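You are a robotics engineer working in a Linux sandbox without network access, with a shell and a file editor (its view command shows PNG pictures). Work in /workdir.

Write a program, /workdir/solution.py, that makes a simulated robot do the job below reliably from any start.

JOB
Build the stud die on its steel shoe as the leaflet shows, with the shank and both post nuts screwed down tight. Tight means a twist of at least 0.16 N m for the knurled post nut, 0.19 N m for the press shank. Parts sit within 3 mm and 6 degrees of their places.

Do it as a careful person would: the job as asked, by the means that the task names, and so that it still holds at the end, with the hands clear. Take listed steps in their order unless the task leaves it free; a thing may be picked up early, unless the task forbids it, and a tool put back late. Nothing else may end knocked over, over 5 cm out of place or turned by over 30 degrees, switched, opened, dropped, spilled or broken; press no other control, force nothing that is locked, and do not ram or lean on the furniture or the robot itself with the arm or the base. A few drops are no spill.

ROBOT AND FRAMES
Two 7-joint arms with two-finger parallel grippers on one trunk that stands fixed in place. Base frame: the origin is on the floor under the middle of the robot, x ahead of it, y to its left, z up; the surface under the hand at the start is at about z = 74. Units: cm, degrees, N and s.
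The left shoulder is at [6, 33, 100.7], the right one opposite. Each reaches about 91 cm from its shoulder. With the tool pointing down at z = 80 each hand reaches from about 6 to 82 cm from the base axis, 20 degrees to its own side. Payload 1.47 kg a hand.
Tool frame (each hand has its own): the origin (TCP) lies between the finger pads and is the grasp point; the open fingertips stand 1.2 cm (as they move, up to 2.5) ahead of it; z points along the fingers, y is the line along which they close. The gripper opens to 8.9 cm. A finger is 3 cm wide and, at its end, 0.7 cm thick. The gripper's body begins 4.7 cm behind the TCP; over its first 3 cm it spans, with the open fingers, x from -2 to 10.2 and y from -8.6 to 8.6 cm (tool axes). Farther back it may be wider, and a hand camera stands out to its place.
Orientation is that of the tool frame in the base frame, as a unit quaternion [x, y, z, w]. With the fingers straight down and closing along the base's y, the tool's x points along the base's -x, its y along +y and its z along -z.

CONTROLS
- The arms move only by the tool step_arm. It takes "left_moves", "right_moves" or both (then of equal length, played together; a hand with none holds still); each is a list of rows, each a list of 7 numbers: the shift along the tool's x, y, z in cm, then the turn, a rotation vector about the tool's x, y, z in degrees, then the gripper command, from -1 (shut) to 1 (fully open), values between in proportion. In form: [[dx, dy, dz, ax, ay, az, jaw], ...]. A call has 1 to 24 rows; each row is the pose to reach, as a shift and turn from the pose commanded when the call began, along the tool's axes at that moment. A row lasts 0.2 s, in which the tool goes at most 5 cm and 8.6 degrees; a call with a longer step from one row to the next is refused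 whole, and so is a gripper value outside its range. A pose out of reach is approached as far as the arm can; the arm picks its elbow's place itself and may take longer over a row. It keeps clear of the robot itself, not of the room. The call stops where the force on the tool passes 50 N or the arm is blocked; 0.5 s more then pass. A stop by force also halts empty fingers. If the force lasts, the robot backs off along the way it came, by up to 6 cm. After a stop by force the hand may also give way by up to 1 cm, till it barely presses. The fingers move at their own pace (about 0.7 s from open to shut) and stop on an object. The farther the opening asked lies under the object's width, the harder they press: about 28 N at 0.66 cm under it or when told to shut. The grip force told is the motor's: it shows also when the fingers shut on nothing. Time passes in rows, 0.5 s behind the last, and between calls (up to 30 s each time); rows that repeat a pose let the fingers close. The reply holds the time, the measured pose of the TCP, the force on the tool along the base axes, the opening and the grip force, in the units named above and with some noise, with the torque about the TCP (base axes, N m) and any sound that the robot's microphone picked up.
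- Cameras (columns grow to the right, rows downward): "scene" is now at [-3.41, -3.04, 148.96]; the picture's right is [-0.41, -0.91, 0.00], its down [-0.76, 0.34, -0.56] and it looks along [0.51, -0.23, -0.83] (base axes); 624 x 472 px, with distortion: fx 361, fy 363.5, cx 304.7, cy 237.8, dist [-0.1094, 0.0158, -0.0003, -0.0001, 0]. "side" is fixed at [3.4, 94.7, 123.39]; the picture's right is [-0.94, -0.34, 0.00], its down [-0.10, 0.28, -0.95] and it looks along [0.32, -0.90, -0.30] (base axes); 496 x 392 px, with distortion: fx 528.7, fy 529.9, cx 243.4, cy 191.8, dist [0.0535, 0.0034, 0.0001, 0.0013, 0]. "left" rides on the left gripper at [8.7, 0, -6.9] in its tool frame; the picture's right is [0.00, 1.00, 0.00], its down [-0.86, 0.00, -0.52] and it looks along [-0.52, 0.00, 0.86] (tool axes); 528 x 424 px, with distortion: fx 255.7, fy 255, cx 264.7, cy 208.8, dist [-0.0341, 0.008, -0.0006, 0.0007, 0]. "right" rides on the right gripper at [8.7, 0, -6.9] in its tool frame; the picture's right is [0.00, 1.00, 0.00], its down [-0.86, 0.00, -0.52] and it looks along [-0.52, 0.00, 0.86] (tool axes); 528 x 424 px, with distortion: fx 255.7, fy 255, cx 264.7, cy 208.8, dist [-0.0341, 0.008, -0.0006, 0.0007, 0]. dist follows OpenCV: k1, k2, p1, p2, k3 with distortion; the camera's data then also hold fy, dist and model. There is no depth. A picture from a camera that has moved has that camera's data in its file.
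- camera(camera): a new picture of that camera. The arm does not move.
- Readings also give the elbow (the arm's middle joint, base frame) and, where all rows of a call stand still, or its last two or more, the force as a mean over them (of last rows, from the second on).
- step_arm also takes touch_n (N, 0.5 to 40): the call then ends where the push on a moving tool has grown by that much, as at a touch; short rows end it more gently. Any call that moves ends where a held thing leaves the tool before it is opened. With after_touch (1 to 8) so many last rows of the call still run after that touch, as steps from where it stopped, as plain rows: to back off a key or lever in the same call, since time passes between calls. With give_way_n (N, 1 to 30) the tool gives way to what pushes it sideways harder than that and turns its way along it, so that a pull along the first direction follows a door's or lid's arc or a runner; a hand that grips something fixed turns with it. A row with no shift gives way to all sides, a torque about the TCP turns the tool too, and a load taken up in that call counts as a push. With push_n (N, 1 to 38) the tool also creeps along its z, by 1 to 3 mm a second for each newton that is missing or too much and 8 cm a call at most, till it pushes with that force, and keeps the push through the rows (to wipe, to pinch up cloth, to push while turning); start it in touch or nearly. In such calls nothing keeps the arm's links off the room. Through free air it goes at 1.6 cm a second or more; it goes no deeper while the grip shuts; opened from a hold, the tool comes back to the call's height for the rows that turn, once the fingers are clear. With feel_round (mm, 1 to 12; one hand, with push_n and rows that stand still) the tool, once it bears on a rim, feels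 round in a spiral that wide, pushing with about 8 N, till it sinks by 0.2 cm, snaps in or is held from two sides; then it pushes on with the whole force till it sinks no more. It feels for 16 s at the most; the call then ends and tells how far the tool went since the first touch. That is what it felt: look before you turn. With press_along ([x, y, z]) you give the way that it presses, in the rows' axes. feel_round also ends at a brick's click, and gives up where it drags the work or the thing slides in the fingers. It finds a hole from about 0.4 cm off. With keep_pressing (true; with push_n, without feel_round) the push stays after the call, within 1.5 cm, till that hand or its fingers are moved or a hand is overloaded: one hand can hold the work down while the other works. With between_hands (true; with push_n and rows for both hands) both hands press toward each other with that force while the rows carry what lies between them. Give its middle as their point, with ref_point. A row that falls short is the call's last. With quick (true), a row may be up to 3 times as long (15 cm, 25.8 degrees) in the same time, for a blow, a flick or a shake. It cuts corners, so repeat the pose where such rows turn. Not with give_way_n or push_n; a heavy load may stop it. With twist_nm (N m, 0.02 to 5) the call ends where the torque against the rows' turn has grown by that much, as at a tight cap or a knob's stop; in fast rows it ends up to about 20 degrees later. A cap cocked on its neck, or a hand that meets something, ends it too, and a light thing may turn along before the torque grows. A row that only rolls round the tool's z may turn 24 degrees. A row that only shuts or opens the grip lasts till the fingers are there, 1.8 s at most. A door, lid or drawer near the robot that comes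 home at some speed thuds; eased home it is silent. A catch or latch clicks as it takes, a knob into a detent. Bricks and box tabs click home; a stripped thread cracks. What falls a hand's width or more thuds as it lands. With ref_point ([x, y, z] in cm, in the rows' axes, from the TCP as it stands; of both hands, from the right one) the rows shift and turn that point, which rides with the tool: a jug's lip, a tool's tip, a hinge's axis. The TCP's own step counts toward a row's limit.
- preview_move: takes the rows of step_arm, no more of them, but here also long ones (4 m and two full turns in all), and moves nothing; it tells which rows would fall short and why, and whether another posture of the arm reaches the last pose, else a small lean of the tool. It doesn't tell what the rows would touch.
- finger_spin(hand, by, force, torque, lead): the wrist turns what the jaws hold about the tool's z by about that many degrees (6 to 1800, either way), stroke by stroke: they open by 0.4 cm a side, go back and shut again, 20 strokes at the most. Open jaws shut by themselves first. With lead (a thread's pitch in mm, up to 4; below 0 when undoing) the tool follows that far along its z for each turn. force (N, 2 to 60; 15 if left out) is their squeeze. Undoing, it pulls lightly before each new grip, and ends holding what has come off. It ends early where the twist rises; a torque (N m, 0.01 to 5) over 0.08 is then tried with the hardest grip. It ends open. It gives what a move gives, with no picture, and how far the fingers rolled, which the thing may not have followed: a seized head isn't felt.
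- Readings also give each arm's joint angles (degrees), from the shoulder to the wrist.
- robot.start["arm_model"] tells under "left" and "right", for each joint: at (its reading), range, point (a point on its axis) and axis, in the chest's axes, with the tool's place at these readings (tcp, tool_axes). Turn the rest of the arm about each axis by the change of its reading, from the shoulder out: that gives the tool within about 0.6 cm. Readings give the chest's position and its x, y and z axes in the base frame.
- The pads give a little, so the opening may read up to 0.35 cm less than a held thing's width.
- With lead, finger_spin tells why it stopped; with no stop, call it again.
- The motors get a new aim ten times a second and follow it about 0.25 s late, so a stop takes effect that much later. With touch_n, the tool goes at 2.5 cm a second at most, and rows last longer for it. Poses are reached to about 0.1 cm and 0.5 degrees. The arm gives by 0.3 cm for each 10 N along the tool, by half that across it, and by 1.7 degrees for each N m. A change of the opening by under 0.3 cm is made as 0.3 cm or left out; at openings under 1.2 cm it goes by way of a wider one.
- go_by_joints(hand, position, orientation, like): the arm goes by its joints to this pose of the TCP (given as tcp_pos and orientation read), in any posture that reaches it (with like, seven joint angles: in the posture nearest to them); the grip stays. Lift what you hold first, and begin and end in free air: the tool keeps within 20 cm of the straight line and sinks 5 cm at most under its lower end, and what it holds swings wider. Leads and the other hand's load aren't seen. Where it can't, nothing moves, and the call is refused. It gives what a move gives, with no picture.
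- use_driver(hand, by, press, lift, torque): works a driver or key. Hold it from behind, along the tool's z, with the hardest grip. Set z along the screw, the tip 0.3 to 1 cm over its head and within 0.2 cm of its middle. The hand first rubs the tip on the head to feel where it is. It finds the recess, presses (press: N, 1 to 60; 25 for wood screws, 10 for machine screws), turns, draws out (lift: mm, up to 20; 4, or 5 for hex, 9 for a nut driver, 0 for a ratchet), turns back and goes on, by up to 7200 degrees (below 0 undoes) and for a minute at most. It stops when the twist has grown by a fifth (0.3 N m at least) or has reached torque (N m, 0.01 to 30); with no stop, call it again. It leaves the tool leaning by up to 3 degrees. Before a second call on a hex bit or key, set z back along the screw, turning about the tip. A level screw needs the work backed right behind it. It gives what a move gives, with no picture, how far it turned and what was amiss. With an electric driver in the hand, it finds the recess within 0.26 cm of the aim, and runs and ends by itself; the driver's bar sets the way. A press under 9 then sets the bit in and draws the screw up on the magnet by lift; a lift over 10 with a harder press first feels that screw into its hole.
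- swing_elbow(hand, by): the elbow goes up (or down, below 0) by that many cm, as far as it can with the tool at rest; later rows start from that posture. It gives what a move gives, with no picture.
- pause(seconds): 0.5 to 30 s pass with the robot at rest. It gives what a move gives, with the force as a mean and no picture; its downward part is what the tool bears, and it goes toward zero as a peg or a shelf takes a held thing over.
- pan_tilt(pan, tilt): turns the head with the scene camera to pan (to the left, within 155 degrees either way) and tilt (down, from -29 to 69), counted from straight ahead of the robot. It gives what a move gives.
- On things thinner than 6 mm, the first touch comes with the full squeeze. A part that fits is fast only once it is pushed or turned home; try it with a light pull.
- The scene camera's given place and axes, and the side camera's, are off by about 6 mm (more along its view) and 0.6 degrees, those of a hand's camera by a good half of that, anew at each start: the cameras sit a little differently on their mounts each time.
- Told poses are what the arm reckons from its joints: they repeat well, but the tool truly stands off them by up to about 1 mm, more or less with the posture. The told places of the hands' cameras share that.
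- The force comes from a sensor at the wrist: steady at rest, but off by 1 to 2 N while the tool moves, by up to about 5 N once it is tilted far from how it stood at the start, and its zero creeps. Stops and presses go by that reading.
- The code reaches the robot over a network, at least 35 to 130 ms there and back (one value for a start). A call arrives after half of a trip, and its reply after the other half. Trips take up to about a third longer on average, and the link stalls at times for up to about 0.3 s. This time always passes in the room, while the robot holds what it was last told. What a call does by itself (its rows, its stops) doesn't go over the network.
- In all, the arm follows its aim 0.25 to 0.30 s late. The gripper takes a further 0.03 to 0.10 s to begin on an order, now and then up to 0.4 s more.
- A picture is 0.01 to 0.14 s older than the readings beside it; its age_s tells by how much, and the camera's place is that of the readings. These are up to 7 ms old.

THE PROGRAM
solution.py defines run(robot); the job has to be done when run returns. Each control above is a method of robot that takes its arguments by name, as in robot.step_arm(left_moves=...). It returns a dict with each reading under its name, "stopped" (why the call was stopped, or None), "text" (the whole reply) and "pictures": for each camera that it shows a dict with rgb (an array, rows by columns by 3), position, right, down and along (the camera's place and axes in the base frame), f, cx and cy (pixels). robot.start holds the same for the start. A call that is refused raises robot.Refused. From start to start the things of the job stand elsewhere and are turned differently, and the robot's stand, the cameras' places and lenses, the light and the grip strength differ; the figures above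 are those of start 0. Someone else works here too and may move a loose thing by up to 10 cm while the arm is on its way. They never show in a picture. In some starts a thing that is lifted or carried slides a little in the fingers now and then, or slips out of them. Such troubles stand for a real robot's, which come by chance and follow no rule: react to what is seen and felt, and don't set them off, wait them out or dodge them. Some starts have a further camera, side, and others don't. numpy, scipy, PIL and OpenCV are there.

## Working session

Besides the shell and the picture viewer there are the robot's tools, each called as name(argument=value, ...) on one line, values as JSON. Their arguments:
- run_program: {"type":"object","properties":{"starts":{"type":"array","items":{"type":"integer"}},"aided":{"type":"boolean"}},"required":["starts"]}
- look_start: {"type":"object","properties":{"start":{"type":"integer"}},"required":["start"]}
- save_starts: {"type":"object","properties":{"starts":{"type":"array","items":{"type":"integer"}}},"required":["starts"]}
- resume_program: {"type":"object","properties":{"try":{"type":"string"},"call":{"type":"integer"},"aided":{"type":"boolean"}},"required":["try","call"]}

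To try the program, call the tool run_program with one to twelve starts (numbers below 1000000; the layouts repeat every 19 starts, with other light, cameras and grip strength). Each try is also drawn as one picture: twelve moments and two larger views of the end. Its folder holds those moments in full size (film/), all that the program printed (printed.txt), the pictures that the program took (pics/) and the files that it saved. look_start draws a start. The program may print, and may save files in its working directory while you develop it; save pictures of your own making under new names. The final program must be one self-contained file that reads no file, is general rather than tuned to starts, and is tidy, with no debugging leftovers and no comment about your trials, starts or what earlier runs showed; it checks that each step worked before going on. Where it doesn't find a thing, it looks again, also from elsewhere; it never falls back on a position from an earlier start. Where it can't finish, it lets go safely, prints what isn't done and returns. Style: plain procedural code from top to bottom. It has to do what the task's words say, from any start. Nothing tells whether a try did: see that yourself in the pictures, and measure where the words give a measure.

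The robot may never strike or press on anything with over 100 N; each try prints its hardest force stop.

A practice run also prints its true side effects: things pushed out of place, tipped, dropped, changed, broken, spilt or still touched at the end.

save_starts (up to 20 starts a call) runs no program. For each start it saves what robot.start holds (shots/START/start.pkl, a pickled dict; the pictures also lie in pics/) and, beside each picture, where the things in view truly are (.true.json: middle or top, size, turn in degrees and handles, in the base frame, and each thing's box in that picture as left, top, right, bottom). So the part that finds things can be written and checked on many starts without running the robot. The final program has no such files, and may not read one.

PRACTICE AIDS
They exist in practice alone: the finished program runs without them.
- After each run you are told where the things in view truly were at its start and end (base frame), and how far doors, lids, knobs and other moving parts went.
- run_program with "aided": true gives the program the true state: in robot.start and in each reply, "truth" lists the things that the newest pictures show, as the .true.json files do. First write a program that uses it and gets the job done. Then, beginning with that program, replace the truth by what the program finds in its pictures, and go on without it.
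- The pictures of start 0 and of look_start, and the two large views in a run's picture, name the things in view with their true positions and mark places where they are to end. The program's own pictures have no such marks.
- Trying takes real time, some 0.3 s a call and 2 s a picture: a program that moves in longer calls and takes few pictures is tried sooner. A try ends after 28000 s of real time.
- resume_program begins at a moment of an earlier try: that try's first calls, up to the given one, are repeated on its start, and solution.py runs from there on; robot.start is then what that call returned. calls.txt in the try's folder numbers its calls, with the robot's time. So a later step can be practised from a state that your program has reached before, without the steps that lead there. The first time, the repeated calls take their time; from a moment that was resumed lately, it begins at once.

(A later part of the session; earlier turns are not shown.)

```bash
cd /workdir; sed -n 320,620p src/e_handle.py; cat flip.py inject.py rec.py solution.py
```

```text
        if abs(numbers[3]) > 2.5:
            grip.lean -= numbers[3]
            if grip.part.kind in SCREWED:
                raise Trouble("the %s sits askew in the fingers" % grip.part.kind)


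def let_go(job, hand, gap=0.7):
    set_jaws(job, hand, opening_of(job, hand) + gap)
    job.held = None


def put_on_table(job, hand, after, position, yaw, tilt):
    """Stands or lays the held part on a free spot, where it will be listed as after."""
    askew = job.held.part.askew
    travel(job, hand, position + (3.5 if askew else 2.5) * UP, yaw, tilt)
    touched = feel_toward(job, hand, position - (1.4 if askew else 0.6) * UP, yaw, tilt, 2.5)
    print("  put", after.kind, "lying" * after.lying, touched, np.round(position), round(yaw), tilt, np.round(tcp(job, hand) - position, 2))  # DEV
    let_go(job, hand, 2.4 if askew else 1.3)
    job.parts.append(after)
    lift(job, hand, HOVER)


def force_on(job, hand):
    """The force on the tool at rest."""
    follow(job, hand, [job.aim[hand]] * 3, touch_n=40)
    return np.array(job.reading[hand + "_mean force"])


def ease_in(job, hand, home, lowest, yaw):
    """Lowers the held part, yielding to the chamfers that it meets; gives how far over home it got.

    home is the tool's position with the part at home, and lowest how far over that the tool has to stay.
    """
    lean, unloaded, height = job.held.lean, force_on(job, hand), np.inf
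    for force in (3.0, 5.0, 6.0, 7.0, 8.0, 8.0, 8.0):
        feel_toward(job, hand, home + (lowest if lowest > 0 else -0.3) * UP, yaw, lean, force, 0.12 if height > 2.0 else 0.25)
        before, height = height, tcp(job, hand)[2] - home[2]
        if height < lowest + 0.15 or job.held.part.kind in SCREWED:
            print("  in", round(height, 2), np.round(tcp(job, hand) - home, 2)[:2])  # DEV
            break
        push = force_on(job, hand) - unloaded
        sideways = np.linalg.norm(push[:2])
        print("  lower", round(height, 2), np.round(tcp(job, hand) - home, 2)[:2], np.round(push, 1))  # DEV
        if before - height < 0.04 and sideways < 0.8:
            break
        if sideways > 0.4:
            home = home + at_height(0.07 * push / sideways, 0)
            follow(job, hand, [(at_height(home, job.aim[hand][0][2]), job.aim[hand][1])] * 2, touch_n=10)
    return height


def feel_home(job, hand, seat, base, yaw):
    """Puts the held part into or onto its seat; where it stops short, it is measured anew and tried again nearby."""
    grip, foot, mouth = job.held, own_point(base, seat.along, seat.across, seat.foot), seat.mouth - seat.foot
    for attempt, (ahead, aside) in enumerate(((0, 0), (0, 0), (0.2, 0), (-0.2, 0), (0, 0.2), (0, -0.2), (0.4, 0), (-0.4, 0))):
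        home = foot + ahead * heading(yaw) + aside * heading(yaw + 90) - tool_axes(yaw, grip.lean) @ grip.offset
        lowest = lowest_foot(seat, grip) - seat.foot
        glide(job, hand, home + (mouth + 0.9) * UP, yaw, grip.lean, 1.5)
        check_held(job, hand)
        height = ease_in(job, hand, home, lowest, yaw)
        if seat.kind in SCREWED or height < max(lowest + 0.3, 0.75 * bool(attempt)):
            return
        lift(job, hand, mouth + 2.0 - height)
        measure_held(job, look(job, hand))
    raise Trouble("the %s does not go home" % seat.kind)


def screw_down(job, hand, seat):
    """Turns the part that stands on its thread till it is tight, and keeps the fingers at their full depth on it."""
    shape, to_go = SHAPES[seat.kind], THREAD_LENGTH
    for angle in (360, 720, 720, 720, 720, 720):
        command(job, "finger_spin", hand=hand, by=angle, force=15, torque=TIGHT, lead=10 * THREAD_PITCH)
        print("  spin", job.reading["stopped"], job.reading["fingers rolled"], tcp(job, hand), job.reading[hand + "_ft_force"])  # DEV
        job.held, job.opening[hand], job.aim[hand] = None, opening_of(job, hand), read_pose(job, hand)
        seat.fast = "rose to the torque" in str(job.reading["stopped"])
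        if seat.fast:
            return
        to_go = max(to_go - THREAD_PITCH * job.reading["fingers rolled"] / 360, 0.0)
        position, axes = job.aim[hand]
        z = seat.foot + to_go + shape.height - shape.depth + fingertip(shape.width)
        if position[2] > z + 0.3:
            feel_toward(job, hand, at_height(position, z), attitude(axes)[0], 0, 4.0)
    raise Trouble("the %s did not get tight" % seat.kind)


def at_home(job, seat, hand):
    """A seat's part as this hand should see it once it is home."""
    base = base_of(job, seat, hand)
    return loose(seat.kind, Record(position=own_point(base, seat.along, seat.across, seat.foot), yaw=base.yaw, score=1.0))


def check_seat(job, hand, seat):
    """Takes the open fingers up and off a part, and looks whether it is at its seat."""
    lift(job, hand, max(6.0, TABLE + POST_TOP + 3.0 - tcp(job, hand)[2] if seat.base == "posts" else 0))
    part, view = at_home(job, seat, hand), look(job, hand)
    found = sight(view, part, 0.8)
    view.tag = "check", Record(**vars(part)), found  # DEV
    print("  check", round(found.score, 2), round(found.support, 2), np.round((found.position - part.position) @ view.axes, 2)[:2], round(found.yaw - part.yaw, 1))  # DEV
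    if found.score < 0.42 or not fill_seat(seat, part, found):
        raise Trouble("the %s is not seen at its seat" % seat.kind)


def fill_seat(seat, part, found):
    """Counts a seat as filled if what was found there is where its part belongs; tells whether it is."""
    is_round, proud = part.shape.round, found.position[2] - seat.foot
    if (seat.fast and distance(found.position, part.position) < 0.3 and proud < (0.5 if seat.kind in SCREWED else 0.3)
            and (is_round or abs(found.yaw - part.yaw) < 2.0)):
        if not is_round:
            part.position, part.yaw = at_height(found.position, seat.foot), found.yaw
        seat.part = part
    return seat.part is not None


def inspect_seat(job, seat):
    """Looks at a seat from all round and tells whether a part stands there; if it is not home, it is listed as perched."""
    part = at_home(job, seat, job.working)
    views = look_round(job, job.working, at_height(part.position, max(TABLE + 19.0, seat.mouth + max(part.shape.height, 2.0) + 6.0)))
    yaws = (0.0,) if part.shape.round else part.yaw + np.arange(-20, 21, 2.0)
    found = max((search(views, part.shape, part.position, 0.6, z, yaws)[0] for z in np.arange(seat.foot, seat.mouth + 0.3, 0.25)),
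                key=lambda found: found.score)
    found = loose(seat.kind, found, perched=True)
    support = fit_standing(views, found)
    print("  inspect", seat.kind, round(found.score, 2), round(support, 2), np.round(found.position - part.position, 2), round(found.yaw - part.yaw, 1))  # DEV
    upright_there = found.score > 0.45 and support > 0.41 and distance(found.position, part.position) < 0.35
    if not (upright_there or seat.base == "posts" and found.score > 0.5):
        return False
    if not fill_seat(seat, part, found):
        job.parts.append(found)
    return True


def fit_part(job, hand, seat, yaw):
    """Carries the held part to its seat, puts it home and looks whether it is there."""
    grip, base, shape = job.held, base_of(job, seat, hand), SHAPES[seat.kind]
    seat.visited, hover = True, own_point(base, seat.along, seat.across, seat.mouth + 2.0)
    travel(job, hand, hover - tool_axes(yaw, grip.lean) @ grip.offset, yaw, grip.lean)
    check_held(job, hand)
    view = look(job, hand)
    measure_held(job, view)
    if seat.base != "posts":
        blank_out([view], (box_round(shape) @ tool_axes(0, grip.lean) + grip.offset) @ view.axes.T + view.position)
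        base = Record(position=base.position, yaw=base.yaw)
        support = measure([view], base, SHAPES[seat.base].edges if seat.base in SHAPES else POCKETS, 0.04)
        print("  base", np.round((base.position - base_of(job, seat, hand).position) @ view.axes, 2)[:2], round(base.yaw - base_of(job, seat, hand).yaw, 2), round(support, 2))  # DEV
    if not shape.round:
        yaw += wrap(2 * (base.yaw - yaw - grip.twist)) / 2
    feel_home(job, hand, seat, base, yaw)
    if seat.kind in SCREWED:
        screw_down(job, hand, seat)
    else:
        let_go(job, hand)
    check_seat(job, hand, seat)


def best_direct_way(job, seat, ways):
    """Of the ways to take a part, the cheapest that also gets it to its seat: (cost, way, yaw at the seat)."""
    options, endings = [(np.inf, None, 0.0)], {}
    for way in ways:
        key = way.hand, way.grip.tilt, way.grip.shift
        if key not in endings and way.cost < min(option[0] for option in options):
            endings[key] = way_to_seat(job, seat, way.hand, way.grip)
            options.append((way.cost + endings[key][0], way, endings[key][1]))
    return min(options, key=lambda option: option[0])


def move_on_table(job, ways, lying):
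    """Moves a part to a free spot by the first of these ways that allows it; tells whether one did."""
    for way in ways[:6]:
        place = way_to_table(job, way.hand, way.grip, lying)
        if place:
            take(job, way)
            put_on_table(job, way.hand, *place)
            return True
    return False


def go_on_with(job, seat, part):
    """Takes a part of known posture home, or turns or moves it so that it can go there; tells whether there was a way."""
    if part.perched and seat.kind in SCREWED:
        for way in ways_with(job, [grip_on(part, 0)])[:1]:
            close_on(job, way)
            screw_down(job, way.hand, seat)
            check_seat(job, way.hand, seat)
            return True
    others = [] if part.perched or part.stray else [other for other in job.parts if other.kind == part.kind and other is not part]
    ways = sorted((way for each in [part] + others for way in ways_to_take(job, each)), key=lambda way: way.cost)
    if part.lying:
        if ways and part.kind == "shank" and not part.read:
            read_ends(job, part, ways)
            return True
        ends = [part] if part.read else [part, variant(part, yaw=part.yaw + 180.0)]
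        turning = ways_with(job, [grip_on(end, STANDING_UP_TILT) for end in ends])
    elif part.inverted:
        turning = ways_with(job, [grip_on(part, LAYING_DOWN_TILT)])
    else:
        turning, (cost, way, yaw) = [], best_direct_way(job, seat, ways)
        if cost < np.inf:
            take(job, way)
            fit_part(job, way.hand, seat, yaw)
            return True
    return move_on_table(job, [way for way in turning if way.cost < 5.0], part.inverted) or move_on_table(job, ways, part.lying)


def search_further(job, kind):
    """Searches the table anew, also from other places, till a part of a kind is found."""
    for shift in ((0, 0, 0), (4, -8, 0), (-4, 8, 0)):
        survey_again(job, shift)
        if any(part.kind == kind for part in job.parts):
            return
    raise Hopeless("no %s was found" % kind)


def advance(job, seat):
    """Makes one move toward filling a seat. The first is to picture the die, so that what falls on it can be told later."""
    part = max((part for part in job.parts if part.kind == seat.kind), key=lambda part: (part.perched, part.stray), default=None)
    if not job.die_views:
        job.die_views = look_round(job, job.working, at_height(job.shoe.position, TABLE + 24.0))
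    elif not part:
        search_further(job, seat.kind)
    elif part.unsettled:
        strike_off(job, part)
        part = identify(job, [part.kind], part.position)
        if not part.sure:
            raise Trouble("the %s has not stayed as it was put" % part.kind)
        job.parts.append(part)
    elif (part.askew or not go_on_with(job, seat, part)) and not move_on_table(job, ways_to_grab(job, part), False):
        raise let_down(job, part, "cannot be reached")


def free_hand(job):
    """Puts what the working hand still holds on the table, and takes the hand up; tells whether it held something."""
    hand, grip = job.working, job.held
    laden = grip is not None and opening_of(job, hand) > 0.6
    if laden:
        place = way_to_table(job, hand, grip, grip.part.lying) or (grip.part.origin, *grip.pose)
        put_on_table(job, hand, *place)
    job.held = None
    rise(job, hand, tcp(job, hand)[2] + 4.0)
    rise(job, hand, HIGH)
    return laden


def recover(job, seat):
    """Frees the hand after a trouble and finds out where the parts are now."""
    if not free_hand(job):
        job.parts = [part for part in job.parts if not part.perched]
        if not (seat.visited and inspect_seat(job, seat)):
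            survey_again(job)


def fill(job, seat):
    """Fills a seat move by move; each trouble is followed by a recovery."""
    job.die_views, job.struck_off, job.tried, job.letdowns, step = [], [], [], [], advance
    for _ in range(40):
        try:
            step(job, seat)
            step = advance
        except Trouble as trouble:
            print("%s; looking again" % trouble)
            print("TROUBLE at call", len(job.robot.log) - 1, job.reading["time"], tcp(job, job.working), opening_of(job, job.working))  # DEV
            step = recover
        if seat.part:
            return
    raise Hopeless("the %s could not be fitted" % seat.kind)


def build(job):
    job.shoe, views = find_shoe(job), []
    for hand in HANDS:
        calibrate(job, hand)
        views += sweep(job, hand)
    job.shoe = job.shoe_for["right"]
    survey(job, views)
    if "HOOK" in globals(): return HOOK(job)  # DEV
    for seat in job.seats:
        print(seat.kind, job.reading["time"], "call", len(job.robot.log) - 1)  # DEV
        fill(job, seat)
    park(job, job.working)


def run(robot):
    job = Record(robot=robot, reading=robot.start, working="right", held=None, seats=leaflet_steps(), parts=[], wall=-np.inf,
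                 shoe_for={}, opening={hand: OPEN for hand in HANDS}, mount={hand: np.zeros(6) for hand in HANDS},
                 wood={hand: np.log([0.7, 0.5, 0.3]) for hand in HANDS})
    job.aim = {hand: read_pose(job, hand) for hand in HANDS}
    globals()["JOB"] = job  # DEV
    np.set_printoptions(suppress=True, linewidth=200)  # DEV
    try:
        build(job)
    except (Trouble, Hopeless) as trouble:
        print("Stopping: %s." % trouble)
        with suppress(Trouble):
            free_hand(job)
    undone = [seat.kind for seat in job.seats if not seat.part]
    print("Not fitted: %s." % ", ".join(undone) if undone else "The die is built, and the shank and both nuts are tight.")
"""dev: stands, lays and inverts each kind of part on the table and looks at it from three sides"""
import numpy as np, die, traceback
from die import *
import inject
KINDS=['anvil','nest pin','bronze pilot','shank','headed dowel','punch','stop collar','die spring','post nut']
def ident(job,part,label):
    strike_off(job,part); n=len(job.robot.log)
    f=identify(job,[part.kind],part.position); print('IDENT',label,'|',part.kind,'|',len(job.robot.log)-1,'|',np.round(part.position,2).tolist(),'|',round(part.yaw),'|',inject.truth(job,part.kind,len(job.robot.log)-n))
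    job.parts.append(part)
def last(job): return job.parts[-1]
def hook(job):
    top=die.toppled
    for kind in KINDS:
        job.die_views, job.struck_off, job.tried, job.letdowns=[],[],[],[]
        print('KIND',kind,job.reading['time'],len(job.robot.log)-1)
        try:
            p=[p for p in job.parts if p.kind==kind][0]; seat=[s for s in job.seats if s.kind==kind][0]
            if kind=='shank':
                ident(job,p,'lying')
                for _ in range(4):
                    p=[p for p in job.parts if p.kind==kind][0]
                    if p.lying: go_on_with(job,seat,p)
            else: assert move_on_table(job,ways_to_take(job,p),False)
            p=last(job); ident(job,p,'standing')
            if kind=='post nut': continue
            assert move_on_table(job,ways_with(job,[grip_on(p,-40)]),True)
            p=last(job); ident(job,p,'lying')
            if kind in ('stop collar','die spring'):
                assert move_on_table(job,ways_with(job,[grip_on(p,50)]),False); continue
            q=variant(p,yaw=p.yaw+180,shape=INVERTED[kind])
            if kind in HEADED: die.toppled=lambda part:(90.0+LYING[part.kind].slope if part.lying else 0.0)
            if not ways_with(job,[grip_on(q,50)]):
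                die.toppled=top; p.yaw+=180*(kind not in HEADED); p.turn=180.0*(kind in HEADED)
                assert move_on_table(job,ways_to_take(job,p),True); p=last(job); q=variant(p,shape=INVERTED[kind])
                if kind in HEADED: p.yaw+=180; die.toppled=lambda part:(90.0+LYING[part.kind].slope if part.lying else 0.0)
            assert move_on_table(job,ways_with(job,[grip_on(q,50)]),False); die.toppled=top
            p=last(job); ident(job,p,'inverted')
            strike_off(job,p); p=loose(kind,p,'inverted',stray=True); job.parts.append(p)
            for _ in range(3):
                p=last(job)
                if p.lying or p.inverted: assert go_on_with(job,seat,p)
            ident(job,last(job),'standing')
        except Exception as e:
            die.toppled=top; print('FAILED',kind,repr(e),'; looking again'); print(traceback.format_exc()[-400:])
            try:
                free_hand(job); job.die_views=[]; survey_again(job); print('  truth',inject.truth(job,kind,60))
            except Exception as e: print('FAILED2',traceback.format_exc()[-600:]); return
def run(tape):
    die.HOOK=hook; die.run(tape)
"""dev: opens the jaws now and then while a part is held, to exercise the recovery"""
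import numpy as np, copy, die
P=0.25; KINDS=None; SEED=0
class Dropper:
    def __init__(s,tape):
        s.t=tape; s.rng=np.random.default_rng(int(abs(tape.start['right_tcp_pos'][0]*1e2+tape.start['left_tcp_pos'][1]*1e4))+SEED); s.grip=None; s.count={}
    def __getattr__(s,n): return getattr(s.t,n)
    def step_arm(s,**kw):
        job=die.JOB; key=[k for k in kw if k.endswith('_moves')][0]; rows=kw[key]
        if job.held is not None and rows[0][6]==-1:
            kind=job.held.part.kind
            if job.held is not s.grip:
                s.grip=job.held; s.rows=None
                if s.rng.random()<P and s.count.get(kind,0)<2 and (not job.held.part.stray or kind=='shank') and (KINDS is None or kind in KINDS): s.rows=int(s.rng.integers(7,32))
            if s.rows is not None:
                if s.rows<len(rows):
                    jaw=(job.held.width+0.5)/4.44-1; k=s.rows
                    if k>14: s.rows=0; return s.t.step_arm(**kw)
                    rest=[r[:6]+[jaw] for r in (rows[k:k+4]+rows[-1:]*4)[:4]]
                    r=s.t.step_arm(**{key:rows[:k]+rest+[rest[-1][:6]+[-1]]*4})
                    if r[key[:-6]+'_grip_width']>0.5 or r['stopped']: r=s.t.step_arm(**{key:[[0]*6+[-1]]*4})
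                    s.rows=None; s.count[kind]=s.count.get(kind,0)+1
                    print('INJECT',kind,r[key[:-6]+'_tcp_pos'],r[key[:-6]+'_grip_width']); r=dict(r)
                    r['text']+=' left the tool'
                    if r[key[:-6]+'_grip_width']>0.5: s.t.step_arm(**{key:[[0]*6+[jaw]]*4}); job.opening[key[:-6]]=(jaw+1)*4.44
                    return r
                s.rows-=len(rows)
        return s.t.step_arm(**kw)
def truth(job,kind,n=30):
    T={}
    for nm,k,r in job.robot.log[-n:]:
        if nm=='camera':
            t=r.get('truth',[]); t=t.get('things',[]) if isinstance(t,dict) else t
            for x in t:
                if x['name']==kind: T[tuple(x['centre'])]=(x['tilt'],round(x.get('yaw',0)))
    return T
def hook(job):
    ident=die.identify
    def identify(job,kinds,place):
        n=len(job.robot.log); p=ident(job,kinds,place)
        print('IDENT ? |',','.join(kinds),'|',len(job.robot.log)-1,'|',np.round(place,2).tolist(),'| 0 |',{k:v for kind in kinds for k,v in truth(job,kind,len(job.robot.log)-n).items() if die.distance(k,place)<6}); return p
    die.identify=identify
    for seat in job.seats:
        print(seat.kind, job.reading["time"], "call", len(job.robot.log) - 1)
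        die.fill(job,seat)
    die.park(job,job.working)
def run(tape):
    die.HOOK=hook; die.run(Dropper(tape))
import pickle, cv2, numpy as np, traceback
CODE=open('/workdir/die.py').read()
def pack(r):
    r=dict(r); r['pictures']={k:{**p,'rgb':cv2.imencode('.png',p['rgb'])[1]} for k,p in (r.get('pictures') or {}).items()}; return r
def unpack(r):
    r=dict(r); r['pictures']={k:{**p,'rgb':cv2.imdecode(p['rgb'],1)} for k,p in r['pictures'].items()}; return r
class Refused(Exception): pass
class End(BaseException): pass
class Tape:
    """records calls to a live robot; first replays `old` (a log) for `upto` calls"""
    def __init__(s,robot=None,old=None,upto=None):
        s.robot=robot; s.old=pickle.load(open(old,'rb')) if old else None
        s.upto=0 if not old else (len(s.old)-1 if upto is None else upto)
        s.log=[s.old[0]] if old else [('start',{},pack(robot.start))]
        s.start=unpack(s.log[0][2]); s.Refused=robot.Refused if robot else Refused
    def __getattr__(s,name):
        def call(**kw):
            n=len(s.log)
            if n<=s.upto:
                nm,k,r=s.old[n]
                if nm!=name: raise End(f'replay diverged at call {n}: {nm} vs {name}')
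                s.log.append(s.old[n])
                if isinstance(r,str): raise s.Refused(r)
                return unpack(r)
            if s.robot is None: raise End('end of tape')
            try: r=getattr(s.robot,name)(**kw)
            except s.Refused as e: s.log.append((name,kw,str(e))); raise
            s.log.append((name,kw,pack(r))); return r
        return call
def play(robot,fn,old=None,upto=None):
    t=Tape(robot,old,upto)
    import contextlib
    f=open('out.txt','w',buffering=1)
    try:
        with contextlib.redirect_stdout(f): fn(t)
    except Exception: traceback.print_exc(file=f)
    finally: f.close(); print(' / '.join(l.strip()[:90] for l in open('out.txt') if 'looking again' in l or l.startswith(('DONE','die.','Not fitted','The die','Stopping')) or 'Error' in l or 'Refused' in l)[:500]); pickle.dump(t.log,open('log.pkl','wb')); open('code.txt','w').write(CODE); pass
import sys; sys.path.insert(0,'/workdir')
import rec, die, inject, flip
def run(robot):
    rec.play(robot, flip.run)
```

```bash
cd /workdir; ls runs | tail -8; cat lv.py; cat runs/022_start86/out.txt | cut -c1-260
```

```text
021_start82
021_start83
021_start84
021_start85
022_start86
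022_start87
022_start88
022_start89
"""views of a run without replaying the program: lv.views(run, calls)"""
import pickle,numpy as np,types,rec,die
from dv import *
class Run:
    def __init__(s,run):
        s.log=pickle.load(open(f'runs/{run}/log.pkl','rb')); s.out=open(f'runs/{run}/out.txt').read().split('\n')
        s.job=Record(mount={},wood={h:np.log([.7,.5,.3]) for h in HANDS},shoe_for={})
        for h in HANDS:
            n=np.array([l for l in s.out if l.startswith('cal '+h)][-1].split('[')[1].split(']')[0].split(),float)
            s.job.mount[h]=n[:6]; s.job.shoe_for[h]=Record(position=at_height(n[6:8],TABLE),yaw=n[11])
        s.shoe=s.job.shoe_for['right']; s.cams=[n for n,c in enumerate(s.log) if c[0]=='camera']
    def reading(s,n):
        while s.log[n][0]=='camera' or isinstance(s.log[n][2],str): n-=1
        return s.log[n][2]
    def pose(s,n):
        h=s.log[n][1]['camera']; r=s.reading(n); return h,np.array(r[h+'_tcp_pos']),attitude(Rotation.from_quat(r[h+'_orientation']).as_matrix())
    def view(s,n):
        s.job.reading=s.reading(n); s.job.robot=types.SimpleNamespace(camera=lambda camera:rec.unpack(s.log[n][2]))
        v=die.look(s.job,s.log[n][1]['camera']); v.call=n; t=s.log[n][2].get('truth',[]); v.truth=t.get('things',[]) if isinstance(t,dict) else t
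        return v
    def sweeps(s):
        S=[n for n in s.cams if abs(s.pose(n)[1][2]-105)<0.5 and abs(s.pose(n)[2][1]-20)<1.5]
        return [S[i:i+8] for i in range(0,len(S),8)]
cal right [ -0.02   0.02  -0.46  -0.24  -0.01  -0.22  50.05 -25.    73.97   0.05  -0.05  89.88] 0.95
cal left [  0.28  -0.05  -0.26  -0.31   0.01  -0.01  50.06 -24.98  73.95   0.14   0.06  90.06] 0.95
survey [('plate', 94), ('plate', 84), ('spring', 83), ('spring', 83), ('pilot', 91), ('nut', 97), ('nut', 95), ('collar', 81), ('collar', 78), ('anvil', 96), ('anvil', 88), ('shank', 57), ('dowel', 96), ('dowel', 92), ('pin', 93), ('pin', 93), ('pin', 93), ('p
KIND anvil 78.2 44
  sight anvil right 0 0.0 230 0.0 0.76 0.71 [-0.01  0.12] -0.0
  down [-0.02 -0.02 -0.01] None
  grip 2.32 [0.02 0.   4.13] [-0.2, 0.1, 0.2] [6.3, 39.7, 44.8, 107.4, -37.0, 48.4, 20.2]
  put anvil  True [43.  0. 78.] -138 0.0 [0.04 0.03 0.02]
  unfold right [-11.1, 21.8, 56.2, 119.1, -23.4, 50.7, 16.7] [43.  0. 86.] -28 0
  appraise anvil standing  [43.08  0.02 74.  ] 0 0.88 0.83 [0.88, 0.76, 0.43]
IDENT standing | anvil | 65 | [43.05, 0.0, 74.0] | -138 | {(43.0, 0.0, 75.3): (0, 2), (35.8, -8.4, 75.3): (0, 53)}
  sight anvil right -40 0.0 260 3.2 0.53 0.59 [0.02 0.05] 138.3
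  down [ 0.06 -0.01 -0.02] None
  grip 2.32 [0.97 0.   3.77] [-0.3, 0.5, -0.4] [57.7, 51.3, -9.4, 75.8, -11.5, 88.6, -26.2]
  unfold right [57.8, 48.6, -9.4, 75.5, -11.9, 91.5, -27.0] [39. -2. 79.] -137 50.0
  put anvil lying True [39. -2. 77.] -137 50.0 [ 0.12 -0.1   0.14]
  unfold right [69.4, 44.5, -44.8, 83.6, -147.1, -65.4, 46.0] [41.  0. 86.] -137 0
  appraise anvil lying  [41.2  -0.15 74.  ] 40 0.66 0 [0.26, 0.31, 0.66]
IDENT lying | anvil | 86 | [41.05, 0.0, 74.0] | -137 | {(41.3, -0.3, 75.1): (90, -46), (35.8, -8.4, 75.3): (0, 53)}
  unfold left [5.4, -40.8, -29.4, 127.8, -18.7, 89.2, 20.9] [43.  1. 84.] 43 50
  sight anvil left 50 0.0 43 5.1 0.82 1.0 [ 0.18 -0.18] 3.0
  down [-0.06  0.09  0.03] None
  grip 2.41 [ 0.81 -0.    3.73] [-0.2, 0.4, 0.7] [-2.6, 39.4, 27.9, 111.2, 34.1, 58.8, -135.7]
  put anvil  True [39. -1. 77.] -343 -40.0 [0.05 0.05 0.08]
  unfold right [34.4, -53.8, -48.3, 119.9, -37.9, 99.9, 39.6] [41.  0. 86.] -27 0
  appraise anvil standing  [41.13  0.05 74.  ] 0 0.86 0.77 [0.86, 0.75, 0.44]
IDENT inverted | anvil | 109 | [41.05, 0.0, 74.0] | -343 | {(41.1, 0.1, 75.3): (180, -74), (35.8, -8.4, 75.3): (0, 53)}
  sight anvil right -40 0.0 250 3.2 0.54 0.33 [0.   0.24] 343.3
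  down [-0.02 -0.06  0.02] None
  grip 2.27 [1.04 0.   3.73] [-0.1, 0.2, 0.0] [50.6, 51.0, 0.0, 75.0, -12.5, 92.0, -15.6]
  put anvil lying True [39. -1. 77.] -199 50.0 [0.03 0.07 0.19]
  unfold right [69.1, 10.7, -7.2, 136.0, -70.6, 51.6, 136.5] [43. -3. 84.] -379 50
  sight anvil right 50 0.0 -379 4.4 0.75 1.0 [0.24 0.54] 0.0
  down [ 0.05 -0.01  0.02] None
  grip 2.41 [0.7  0.   3.74] [0.1, -1.9, -0.5] [-6.1, 56.1, 40.8, 89.3, 3.0, 79.4, -132.1]
  put anvil  True [41.  2. 77.] -77 -40.0 [ 0.03  0.05 -0.04]
  appraise anvil standing  [41.1  -0.06 74.  ] 0 0.85 0.78 [0.85, 0.76, 0.42]
IDENT standing | anvil | 138 | [41.05, 0.0, 74.0] | -77 | {(41.1, 0.0, 75.3): (0, -131), (35.8, -8.4, 75.3): (0, 53)}
KIND nest pin 321.7 138
  sight nest pin right 0 0.0 190 0.8 0.86 0.82 [-0.11 -0.02] -0.0
  down [-0.02 -0.03 -0.01] None
  grip 1.15 [0.02 0.   4.83] [-0.2, 0.1, 0.2] [22.8, 36.8, 18.9, 97.8, -15.2, 47.9, 38.4]
  put nest pin  True [ 63. -10.  79.] -158 0.0 [ 0.07  0.02 -0.01]
  appraise nest pin standing  [63.29 -9.95 74.  ] 0 0.67 0.59 [0.67, 0.57, 0.13]
IDENT standing | nest pin | 154 | [63.05, -10.0, 74.0] | -158 | {(52.0, 12.0, 76.0): (0, -90), (52.0, 8.0, 76.0): (0, -90), (63.2, -9.9, 75.7): (0, -79), (52.0, 0.0, 76.0): (0, -90)}
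FAILED nest pin AssertionError() ; looking again
Traceback (most recent call last):
  File "/workdir/flip.py", line 26, in hook
    assert move_on_table(job,ways_with(job,[grip_on(p,-40)]),True)
           ~~~~~~~~~~~~~^^^^^^^^^^^^^^^^^^^^^^^^^^^^^^^^^^^^^^^^^^
AssertionError

  again [('plate', 94, 93), ('plate', 84, 85), ('spring', 83, 83), ('spring', 83, 83), ('pilot', 91, 91), ('nut', 97, 97), ('nut', 95, 94), ('collar', 81, 81), ('collar', 78, 79), ('anvil', 88, 89), ('shank', 57, 56), ('dowel', 96, 94), ('dowel', 92, 92), ('pi
  leads ['anvil', 'nest pin'] [([41.1, 0.2], 0.82), ([63.5, -10.0], 0.52), ([63.1, -10.0], 0.0), ([41.1, 0.0], 0.0), ([63.1, -10.0], 0.0), ([41.2, -0.1], 0.0)]
  appraise anvil standing  [41.1  -0.05 74.  ] 0 0.84 0.75 [0.84, 0.76, 0.43]
  appraise nest pin standing  [63.31 -9.92 74.  ] 0 0.67 0.5 [0.67, 0.57, 0.15]
  truth {(52.0, 12.0, 76.0): (0, -90), (52.0, 8.0, 76.0): (0, -90), (52.0, 4.0, 76.0): (0, -90), (52.0, 0.0, 76.0): (0, -90), (63.2, -9.9, 75.7): (0, -79)}
KIND bronze pilot 425.0 187
  sight bronze pilot left 0 0.0 130 0.6 0.94 1.0 [-0.    0.05] 0.0
  down [ 0.02 -0.01 -0.  ] None
  grip 4.28 [-0.02  0.    3.99] [0.9, -0.3, 0.8] [3.8, 32.6, 8.1, 105.0, -6.4, 43.0, -34.7]
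  put bronze pilot  True [41. 10. 78.] -213 0.0 [ 0.03 -0.    0.02]
  appraise bronze pilot standing  [41.09 10.   74.  ] 0 0.82 0.91 [0.82, 0.58, 0.26]
IDENT standing | bronze pilot | 209 | [41.05, 10.0, 74.0] | -213 | {(41.0, 10.0, 75.6): (0, -62)}
  sight bronze pilot right -40 0.0 310 3.4 0.52 0.89 [-0.02  0.01] 213.3
  down [ 0.   -0.08 -0.01] None
  grip 4.2 [1.02 0.   3.62] [-0.4, 1.1, 0.1] [76.2, 45.6, -13.7, 89.3, -28.2, 67.3, -48.9]
  unfold right [76.2, 42.4, -13.6, 89.4, -28.3, 69.9, -50.3] [40.  9. 80.] -129 50.0
  put bronze pilot lying True [40.  9. 78.] -129 50.0 [-0.01  0.07  0.08]
  unfold right [71.8, 18.9, -24.3, 147.7, -11.1, -36.3, 13.9] [41. 10. 86.] -239 0
  appraise bronze pilot inverted askew [41.03 10.2  74.  ] 0 0.47 0.25 [0.46, 0.47, 0.27]
IDENT lying | bronze pilot | 231 | [41.05, 10.0, 74.0] | -129 | {(41.0, 10.2, 76.1): (90, 141)}
  unfold left [-15.9, -35.1, -15.8, 128.4, -9.1, 85.9, 10.0] [42. 12. 85.] 51 50
  sight bronze pilot left 50 0.0 51 4.9 0.66 1.0 [-0.18  0.18] 0.0
  down [-0.03  0.06  0.01] None
  grip 4.2 [ 0.99 -0.    3.87] [0.8, -0.2, 1.2] [-10.9, 30.3, 22.3, 121.1, 36.2, 62.9, -144.0]
  put bronze pilot  True [41.  8. 78.] -273 -40.0 [ 0.07 -0.05  0.12]
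  appraise bronze pilot inverted  [41.15 10.03 74.  ] 0 0.83 0.72 [0.56, 0.83, 0.25]
IDENT inverted | bronze pilot | 254 | [41.05, 10.0, 74.0] | -273 | {(41.1, 10.0, 75.6): (180, 98)}
  sight bronze pilot right -40 0.0 340 3.5 0.54 0.62 [-0.21  0.04] 273.3
  down [0.02 0.02 0.04] None
  grip 4.28 [ 1.01 -0.    3.58] [-0.4, 1.6, -0.4] [46.4, 34.8, 21.2, 110.2, -68.2, 57.7, -46.5]
  put bronze pilot lying True [39. 10. 78.] -189 50.0 [0.02 0.02 0.24]
  unfold right [80.0, 21.8, -14.0, 119.8, -66.2, 48.1, 127.3] [43. 10. 85.] -369 50
  sight bronze pilot right 50 0.0 -369 4.4 0.64 1.0 [-0.36  0.06] 0.0
  down [ 0.01 -0.11 -0.01] None
  grip 4.28 [0.95 0.   3.89] [-0.2, -1.3, -0.6] [13.7, 71.2, 43.5, 58.4, -2.6, 92.9, -125.9]
  put bronze pilot  True [42.  9. 78.] -42 -40.0 [ 0.02 -0.03 -0.39]
  appraise bronze pilot standing  [43.1   7.96 74.  ] 0 0.84 0.95 [0.84, 0.59, 0.28]
IDENT standing | bronze pilot | 285 | [43.05, 8.0, 74.0] | -42 | {(43.1, 8.0, 75.6): (0, -158)}
KIND shank 671.9 285
  appraise shank lying  [ 60.85 -67.15  74.  ] 0 0.52 0 [0.31, 0.22, 0.52]
IDENT lying | shank | 292 | [61.0, -67.0, 74.0] | 10 | {}
  sight shank right 0 0.0 190 0.0 0.45 1.0 [-0.24 -0.3 ] -6.0
  end shade 1.5
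  sight shank right 50 0.0 184 4.0 0.67 1.0 [0.12 0.06] -4.5
  down [ 0.04  0.03 -0.01] None
  grip 2.52 [ 1.26 -0.    4.42] [-0.6, 1.4, -0.1] [-87.8, 62.0, 64.3, 110.1, 70.8, -11.9, -133.6]
  put shank  True [ 56. -47.  78.] -225 -40.0 [-0.   -0.02 -0.04]
  appraise shank standing  [ 55.04 -45.96  74.  ] 0 0.79 0.64 [0.79, 0.59, 0.23]
IDENT standing | shank | 311 | [55.05, -46.0, 74.0] | -225 | {}
  sight shank right -40 0.0 190 3.2 0.54 0.72 [0.01 0.08] 224.8
  down [ 0.   -0.03 -0.  ] None
  grip 2.44 [1.63 0.   4.48] [-0.9, -1.1, -0.6] [-1.4, 57.3, -11.8, 63.3, -3.7, 97.6, -20.8]
  unfold right [-1.3, 54.9, -12.0, 62.5, -4.1, 100.6, -21.4] [ 51. -45.  79.] -195 50.0
  put shank lying True [ 51. -45.  77.] -195 50.0 [ 0.11 -0.04 -0.01]
  unfold right [-64.9, 15.7, 54.2, 161.4, 16.1, -43.4, -19.6] [ 53. -46.  86.] -85 0
  appraise shank lying  [ 53.35 -46.    74.  ] 160 0.53 0 [0.24, 0.18, 0.53]
IDENT lying | shank | 332 | [53.05, -46.0, 74.0] | -195 | {}
  sight shank right 0 0.0 165 0.0 0.59 1.0 [0.3  0.12] -3.0
  down [-0.06 -0.02  0.05] None
  grip 2.49 [-2.22  0.    1.47] [-0.9, 0.0, 0.3] [-0.3, 23.7, -14.9, 123.4, 10.6, 34.1, -4.2]
  put shank lying True [ 51. -46.  77.] -286 0.0 [ 0.01 -0.02 -0.04]
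  sight shank right 50 0.0 -106 4.5 0.73 1.0 [-0.06 -0.12] -1.5
  down [ 0.03 -0.   -0.01] None
  grip 2.49 [1.27 0.   4.42] [-0.1, 0.1, -0.2] [-34.7, 33.1, -3.7, 114.0, 53.3, 68.0, -147.4]
  put shank  True [ 53. -47.  78.] -196 -40.0 [-0.03 -0.03  0.12]
  appraise shank inverted  [ 50.98 -45.97  74.  ] 0 0.87 0.64 [0.62, 0.87, 0.21]
IDENT inverted | shank | 360 | [51.05, -46.0, 74.0] | -196 | {}
  sight shank right -40 0.0 160 3.2 0.68 0.79 [ 0.07 -0.01] 196.1
  down [-0.01 -0.02  0.05] None
  grip 2.49 [1.65 0.   4.42] [-0.5, -0.9, 0.5] [-4.8, 52.2, -18.7, 73.7, 13.5, 96.8, -5.6]
  put shank lying True [ 49. -50.  77.] -138 50.0 [ 0.03 -0.04  0.1 ]
  unfold right [-19.8, 12.2, -19.7, 134.8, 74.4, 55.9, -137.7] [ 53. -47.  84.] -318 50
  sight shank right 50 0.0 -318 4.4 0.68 1.0 [-0.18  0.18] -1.5
  down [0.02 0.02 0.03] None
  grip 2.52 [ 1.28 -0.    4.39] [-1.1, -0.4, -0.6] [27.5, 56.2, -39.2, 87.3, -2.9, 81.3, 133.5]
  put shank  True [ 53. -46.  78.] -166 -40.0 [-0.01  0.03 -0.08]
  appraise shank standing  [ 51.03 -45.97  74.  ] 0 0.81 0.66 [0.81, 0.58, 0.24]
IDENT standing | shank | 390 | [51.05, -46.0, 74.0] | -166 | {}
KIND headed dowel 927.8 390
  sight headed dowel right 0 0.0 250 0.3 0.93 0.75 [0.01 0.1 ] 0.0
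  down [ 0.01  0.06 -0.  ] None
  grip 1.6 [-0.01 -0.    5.73] [-1.0, 0.2, 0.2] [29.0, 40.6, 9.5, 87.7, -8.0, 52.3, -28.6]
  put headed dowel  True [53. -8. 80.] -152 0.0 [0.08 0.01 0.  ]
  appraise headed dowel standing  [53.07 -7.92 74.  ] 0 0.86 0.83 [0.86, 0.53, 0.16]
IDENT standing | headed dowel | 408 | [53.05, -8.0, 74.0] | -152 | {(53.0, -7.9, 76.1): (0, -132)}
FAILED headed dowel AssertionError() ; looking again
Traceback (most recent call last):
  File "/workdir/flip.py", line 26, in hook
    assert move_on_table(job,ways_with(job,[grip_on(p,-40)]),True)
           ~~~~~~~~~~~~~^^^^^^^^^^^^^^^^^^^^^^^^^^^^^^^^^^^^^^^^^^
AssertionError

  unfold right [51.8, -21.9, -47.0, 123.9, -22.7, 53.0, 16.9] [ 57. -58. 105.] -206 20
  again [('plate', 94, 94), ('plate', 84, 84), ('spring', 83, 83), ('spring', 83, 83), ('nut', 97, 97), ('nut', 95, 94), ('collar', 81, 81), ('collar', 78, 79), ('anvil', 88, 89), ('dowel', 92, 92), ('pin', 93, 93), ('pin', 93, 93), ('pin', 92, 91), ('punch', 
  leads ['bronze pilot', 'anvil', 'shank', 'headed dowel', 'nest pin'] [([41.1, 0.0], 0.82), ([52.9, -7.8], 0.73), ([51.1, -46.0], 0.7), ([63.5, -10.0], 0.54), ([42.9, 10.2], 0.54), ([40.9, 7.4], 0.42), ([53.1, -8.0], 0.0), ([51.1, -46.0], 0.0), ([43.1, 8.0], 
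  appraise anvil standing  [41.11 -0.05 74.  ] 0 0.86 0.74 [0.86, 0.77, 0.43]
  appraise headed dowel standing  [53.07 -7.94 74.  ] 0 0.86 0.81 [0.86, 0.53, 0.17]
  appraise shank standing  [ 51.06 -45.97  74.  ] 0 0.8 0.67 [0.8, 0.61, 0.23]
  appraise nest pin standing  [63.3  -9.96 74.  ] 0 0.68 0.52 [0.68, 0.57, 0.15]
  appraise bronze pilot standing  [43.11  7.95 74.  ] 0 0.87 0.97 [0.87, 0.62, 0.27]
  truth {(53.0, -7.9, 76.1): (0, -132)}
KIND punch 1084.6 462
  sight punch right 0 0.0 260 0.3 0.83 0.86 [-0.04  0.12] 0.0
  down [ 0.01 -0.02  0.01] None
  grip 2.16 [-0.01  0.    6.57] [-0.9, 0.2, 0.4] [29.0, 52.3, 21.1, 68.2, -18.8, 62.5, -28.9]
  put punch  True [ 65. -18.  81.] -166 0.0 [-0.06 -0.03  0.05]
  appraise punch standing  [ 64.9  -18.07  74.  ] 0 0.86 0.75 [0.86, 0.5, 0.23]
IDENT standing | punch | 478 | [65.05, -18.0, 74.0] | -166 | {(64.9, -18.0, 76.4): (0, -156), (56.0, 8.0, 76.7): (0, -90)}
  sight punch right -40 0.0 270 3.3 0.73 0.86 [-0.16  0.06] 165.7
  down [ 0.02 -0.06  0.  ] None
  grip 2.21 [2.58 0.   5.63] [-1.1, 0.2, 0.5] [24.2, 55.3, 7.3, 65.8, -40.2, 84.2, -47.3]
  put punch lying True [ 64. -23.  77.] -108 42.0 [ 0.03 -0.01  0.13]
  appraise punch lying  [ 64.6  -19.85  74.  ] 250 0.67 0 [0.25, 0.3, 0.67]
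IDENT lying | punch | 496 | [65.05, -20.0, 74.0] | -108 | {(64.6, -19.7, 74.9): (82, 170), (56.0, 8.0, 76.7): (0, -90)}
  sight punch right 0 0.0 -108 0.1 0.73 1.0 [-0.3   0.36] -3.0
  down [ 0.01 -0.    0.02] None
  grip 2.16 [2.99 0.   2.16] [-0.9, -0.4, 0.5] [-2.2, 40.7, 17.3, 95.4, -15.2, 46.1, -47.9]
FAILED punch Trouble('the part slipped out of the fingers') ; looking again
e.py", line 767, in travel
    pass_through(job, hand, poses)
    ~~~~~~~~~~~~^^^^^^^^^^^^^^^^^^
  File "/workdir/die.py", line 230, in pass_through
    if follow(job, hand, poses + poses[-1:] * 2):
       ~~~~~~^^^^^^^^^^^^^^^^^^^^^^^^^^^^^^^^^^^
  File "/workdir/die.py", line 181, in follow
    raise Trouble("the part slipped out of the fingers")
die.Trouble: the part slipped out of the fingers

  again [('plate', 94, 94), ('plate', 84, 84), ('spring', 83, 83), ('spring', 83, 83), ('nut', 97, 97), ('nut', 95, 94), ('collar', 81, 81), ('collar', 78, 78), ('anvil', 88, 88), ('dowel', 92, 91), ('pin', 93, 92), ('pin', 93, 93), ('pin', 92, 90), ('punch', 
  leads ['bronze pilot', 'anvil', 'shank', 'headed dowel', 'nest pin', 'punch'] [([41.1, 0.0], 0.83), ([52.9, -7.8], 0.72), ([51.1, -46.2], 0.7), ([64.7, -20.6], 0.67), ([63.5, -10.0], 0.54), ([42.9, 10.2], 0.53), ([41.1, 7.2], 0.41), ([43.1, 8.0], 0.0), ([63.
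  appraise anvil standing  [41.09 -0.04 74.  ] 0 0.85 0.76 [0.85, 0.75, 0.42]
  appraise headed dowel standing  [53.06 -7.93 74.  ] 0 0.85 0.74 [0.85, 0.51, 0.25]
  appraise shank standing  [ 51.04 -45.96  74.  ] 0 0.79 0.67 [0.79, 0.59, 0.24]
  appraise punch standing  [ 64.76 -20.62  74.  ] 0 0.87 0.71 [0.87, 0.51, 0.22]
  appraise nest pin standing  [63.29 -9.95 74.  ] 0 0.66 0.52 [0.66, 0.54, 0.17]
  unfold right [5.3, 38.1, 54.4, 99.8, -35.3, 61.1, 22.7] [43. 10. 86.] -20 0
  appraise bronze pilot standing  [43.1   7.97 74.  ] 0 0.87 0.96 [0.87, 0.63, 0.28]
  truth {(64.7, -20.6, 76.4): (0, -132), (56.0, 8.0, 76.7): (0, -90)}
KIND stop collar 1310.7 564
  sight stop collar right 0 -0.9 180 1.7 0.78 0.73 [-0.11  0.05] -0.0
  down [0.01 0.02 0.01] None
  grip 2.91 [-0.91 -0.    3.69] [-1.1, -0.1, -0.3] [39.3, 31.6, -26.0, 111.3, 20.3, 41.5, 1.4]
  put stop collar  True [ 62. -25.  78.] -143 0.0 [ 0.    0.01 -0.02]
  appraise stop collar standing  [ 61.09 -25.99  74.  ] 0 0.86 0.72 [0.86, 0, 0.35]
IDENT standing | stop collar | 582 | [61.05, -26.0, 74.0] | -143 | {(46.4, -9.0, 75.3): (0, 47), (61.0, -25.9, 75.3): (0, 151)}
  sight stop collar right -40 0.0 130 3.3 0.55 0.83 [0.04 0.03] 142.7
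  down [ 0.03  0.01 -0.04] None
  grip 3.0 [ 0.76 -0.    3.48] [-0.4, -1.8, -0.4] [7.8, 59.2, -22.9, 65.4, 43.7, 94.3, 28.5]
  put stop collar lying True [ 57. -45.  77.] -162 50.0 [ 0.    0.01 -0.02]
  appraise stop collar standing askew [ 59.16 -44.2   74.  ] 0 0.49 0.27 [0.49, 0, 0.42]
IDENT lying | stop collar | 599 | [59.05, -44.0, 74.0] | -162 | {(46.4, -9.0, 75.3): (0, 47), (59.1, -43.9, 75.4): (90, -72)}
  sight stop collar right 50 0.0 -162 4.3 0.76 1.0 [0.24 0.  ] 1.5
  down [-0.01  0.01  0.01] None
  grip 3.0 [ 0.72 -0.    3.69] [-0.8, 0.3, -0.4] [-12.6, 43.5, -24.2, 127.7, -62.5, -57.2, 23.0]
  unfold right [-12.4, 38.2, -25.1, 128.6, -66.9, -54.9, 27.0] [ 60. -46.  80.] -252 -40.0
FAILED stop collar OutOfReach('the right arm fell short') ; looking again
and, path(job, hand, position, yaw, tilt))
    ~~~~~~~~~~~~^^^^^^^^^^^^^^^^^^^^^^^^^^^^^^^^^^^^^^^^^^^^^^^^^
  File "/workdir/die.py", line 230, in pass_through
    if follow(job, hand, poses + poses[-1:] * 2):
       ~~~~~~^^^^^^^^^^^^^^^^^^^^^^^^^^^^^^^^^^^
  File "/workdir/die.py", line 183, in follow
    raise OutOfReach("the %s arm fell short" % hand)
die.OutOfReach: the right arm fell short

  unfold right [6.7, 77.2, -78.7, 48.6, -107.2, -94.9, 175.1] [ 60. -46.  80.] -72 50.0
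FAILED2 and, position + (3.5 if askew else 2.5) * UP, yaw, tilt)
    ~~~~~~^^^^^^^^^^^^^^^^^^^^^^^^^^^^^^^^^^^^^^^^^^^^^^^^^^^^^^^^^^^^^^^
  File "/workdir/die.py", line 773, in travel
    pass_through(job, hand, path(job, hand, position, yaw, tilt))
    ~~~~~~~~~~~~^^^^^^^^^^^^^^^^^^^^^^^^^^^^^^^^^^^^^^^^^^^^^^^^^
  File "/workdir/die.py", line 230, in pass_through
    if follow(job, hand, poses + poses[-1:] * 2):
       ~~~~~~^^^^^^^^^^^^^^^^^^^^^^^^^^^^^^^^^^^
  File "/workdir/die.py", line 183, in follow
    raise OutOfReach("the %s arm fell short" % hand)
die.OutOfReach: the right arm fell short

Not fitted: anvil, anvil, bronze pilot, nest pin, nest pin, nest pin, nest pin, stop collar, stop collar, die spring, die spring, punch plate, punch, punch, keeper plate, headed dowel, headed dowel, shank, post nut, post nut.
```

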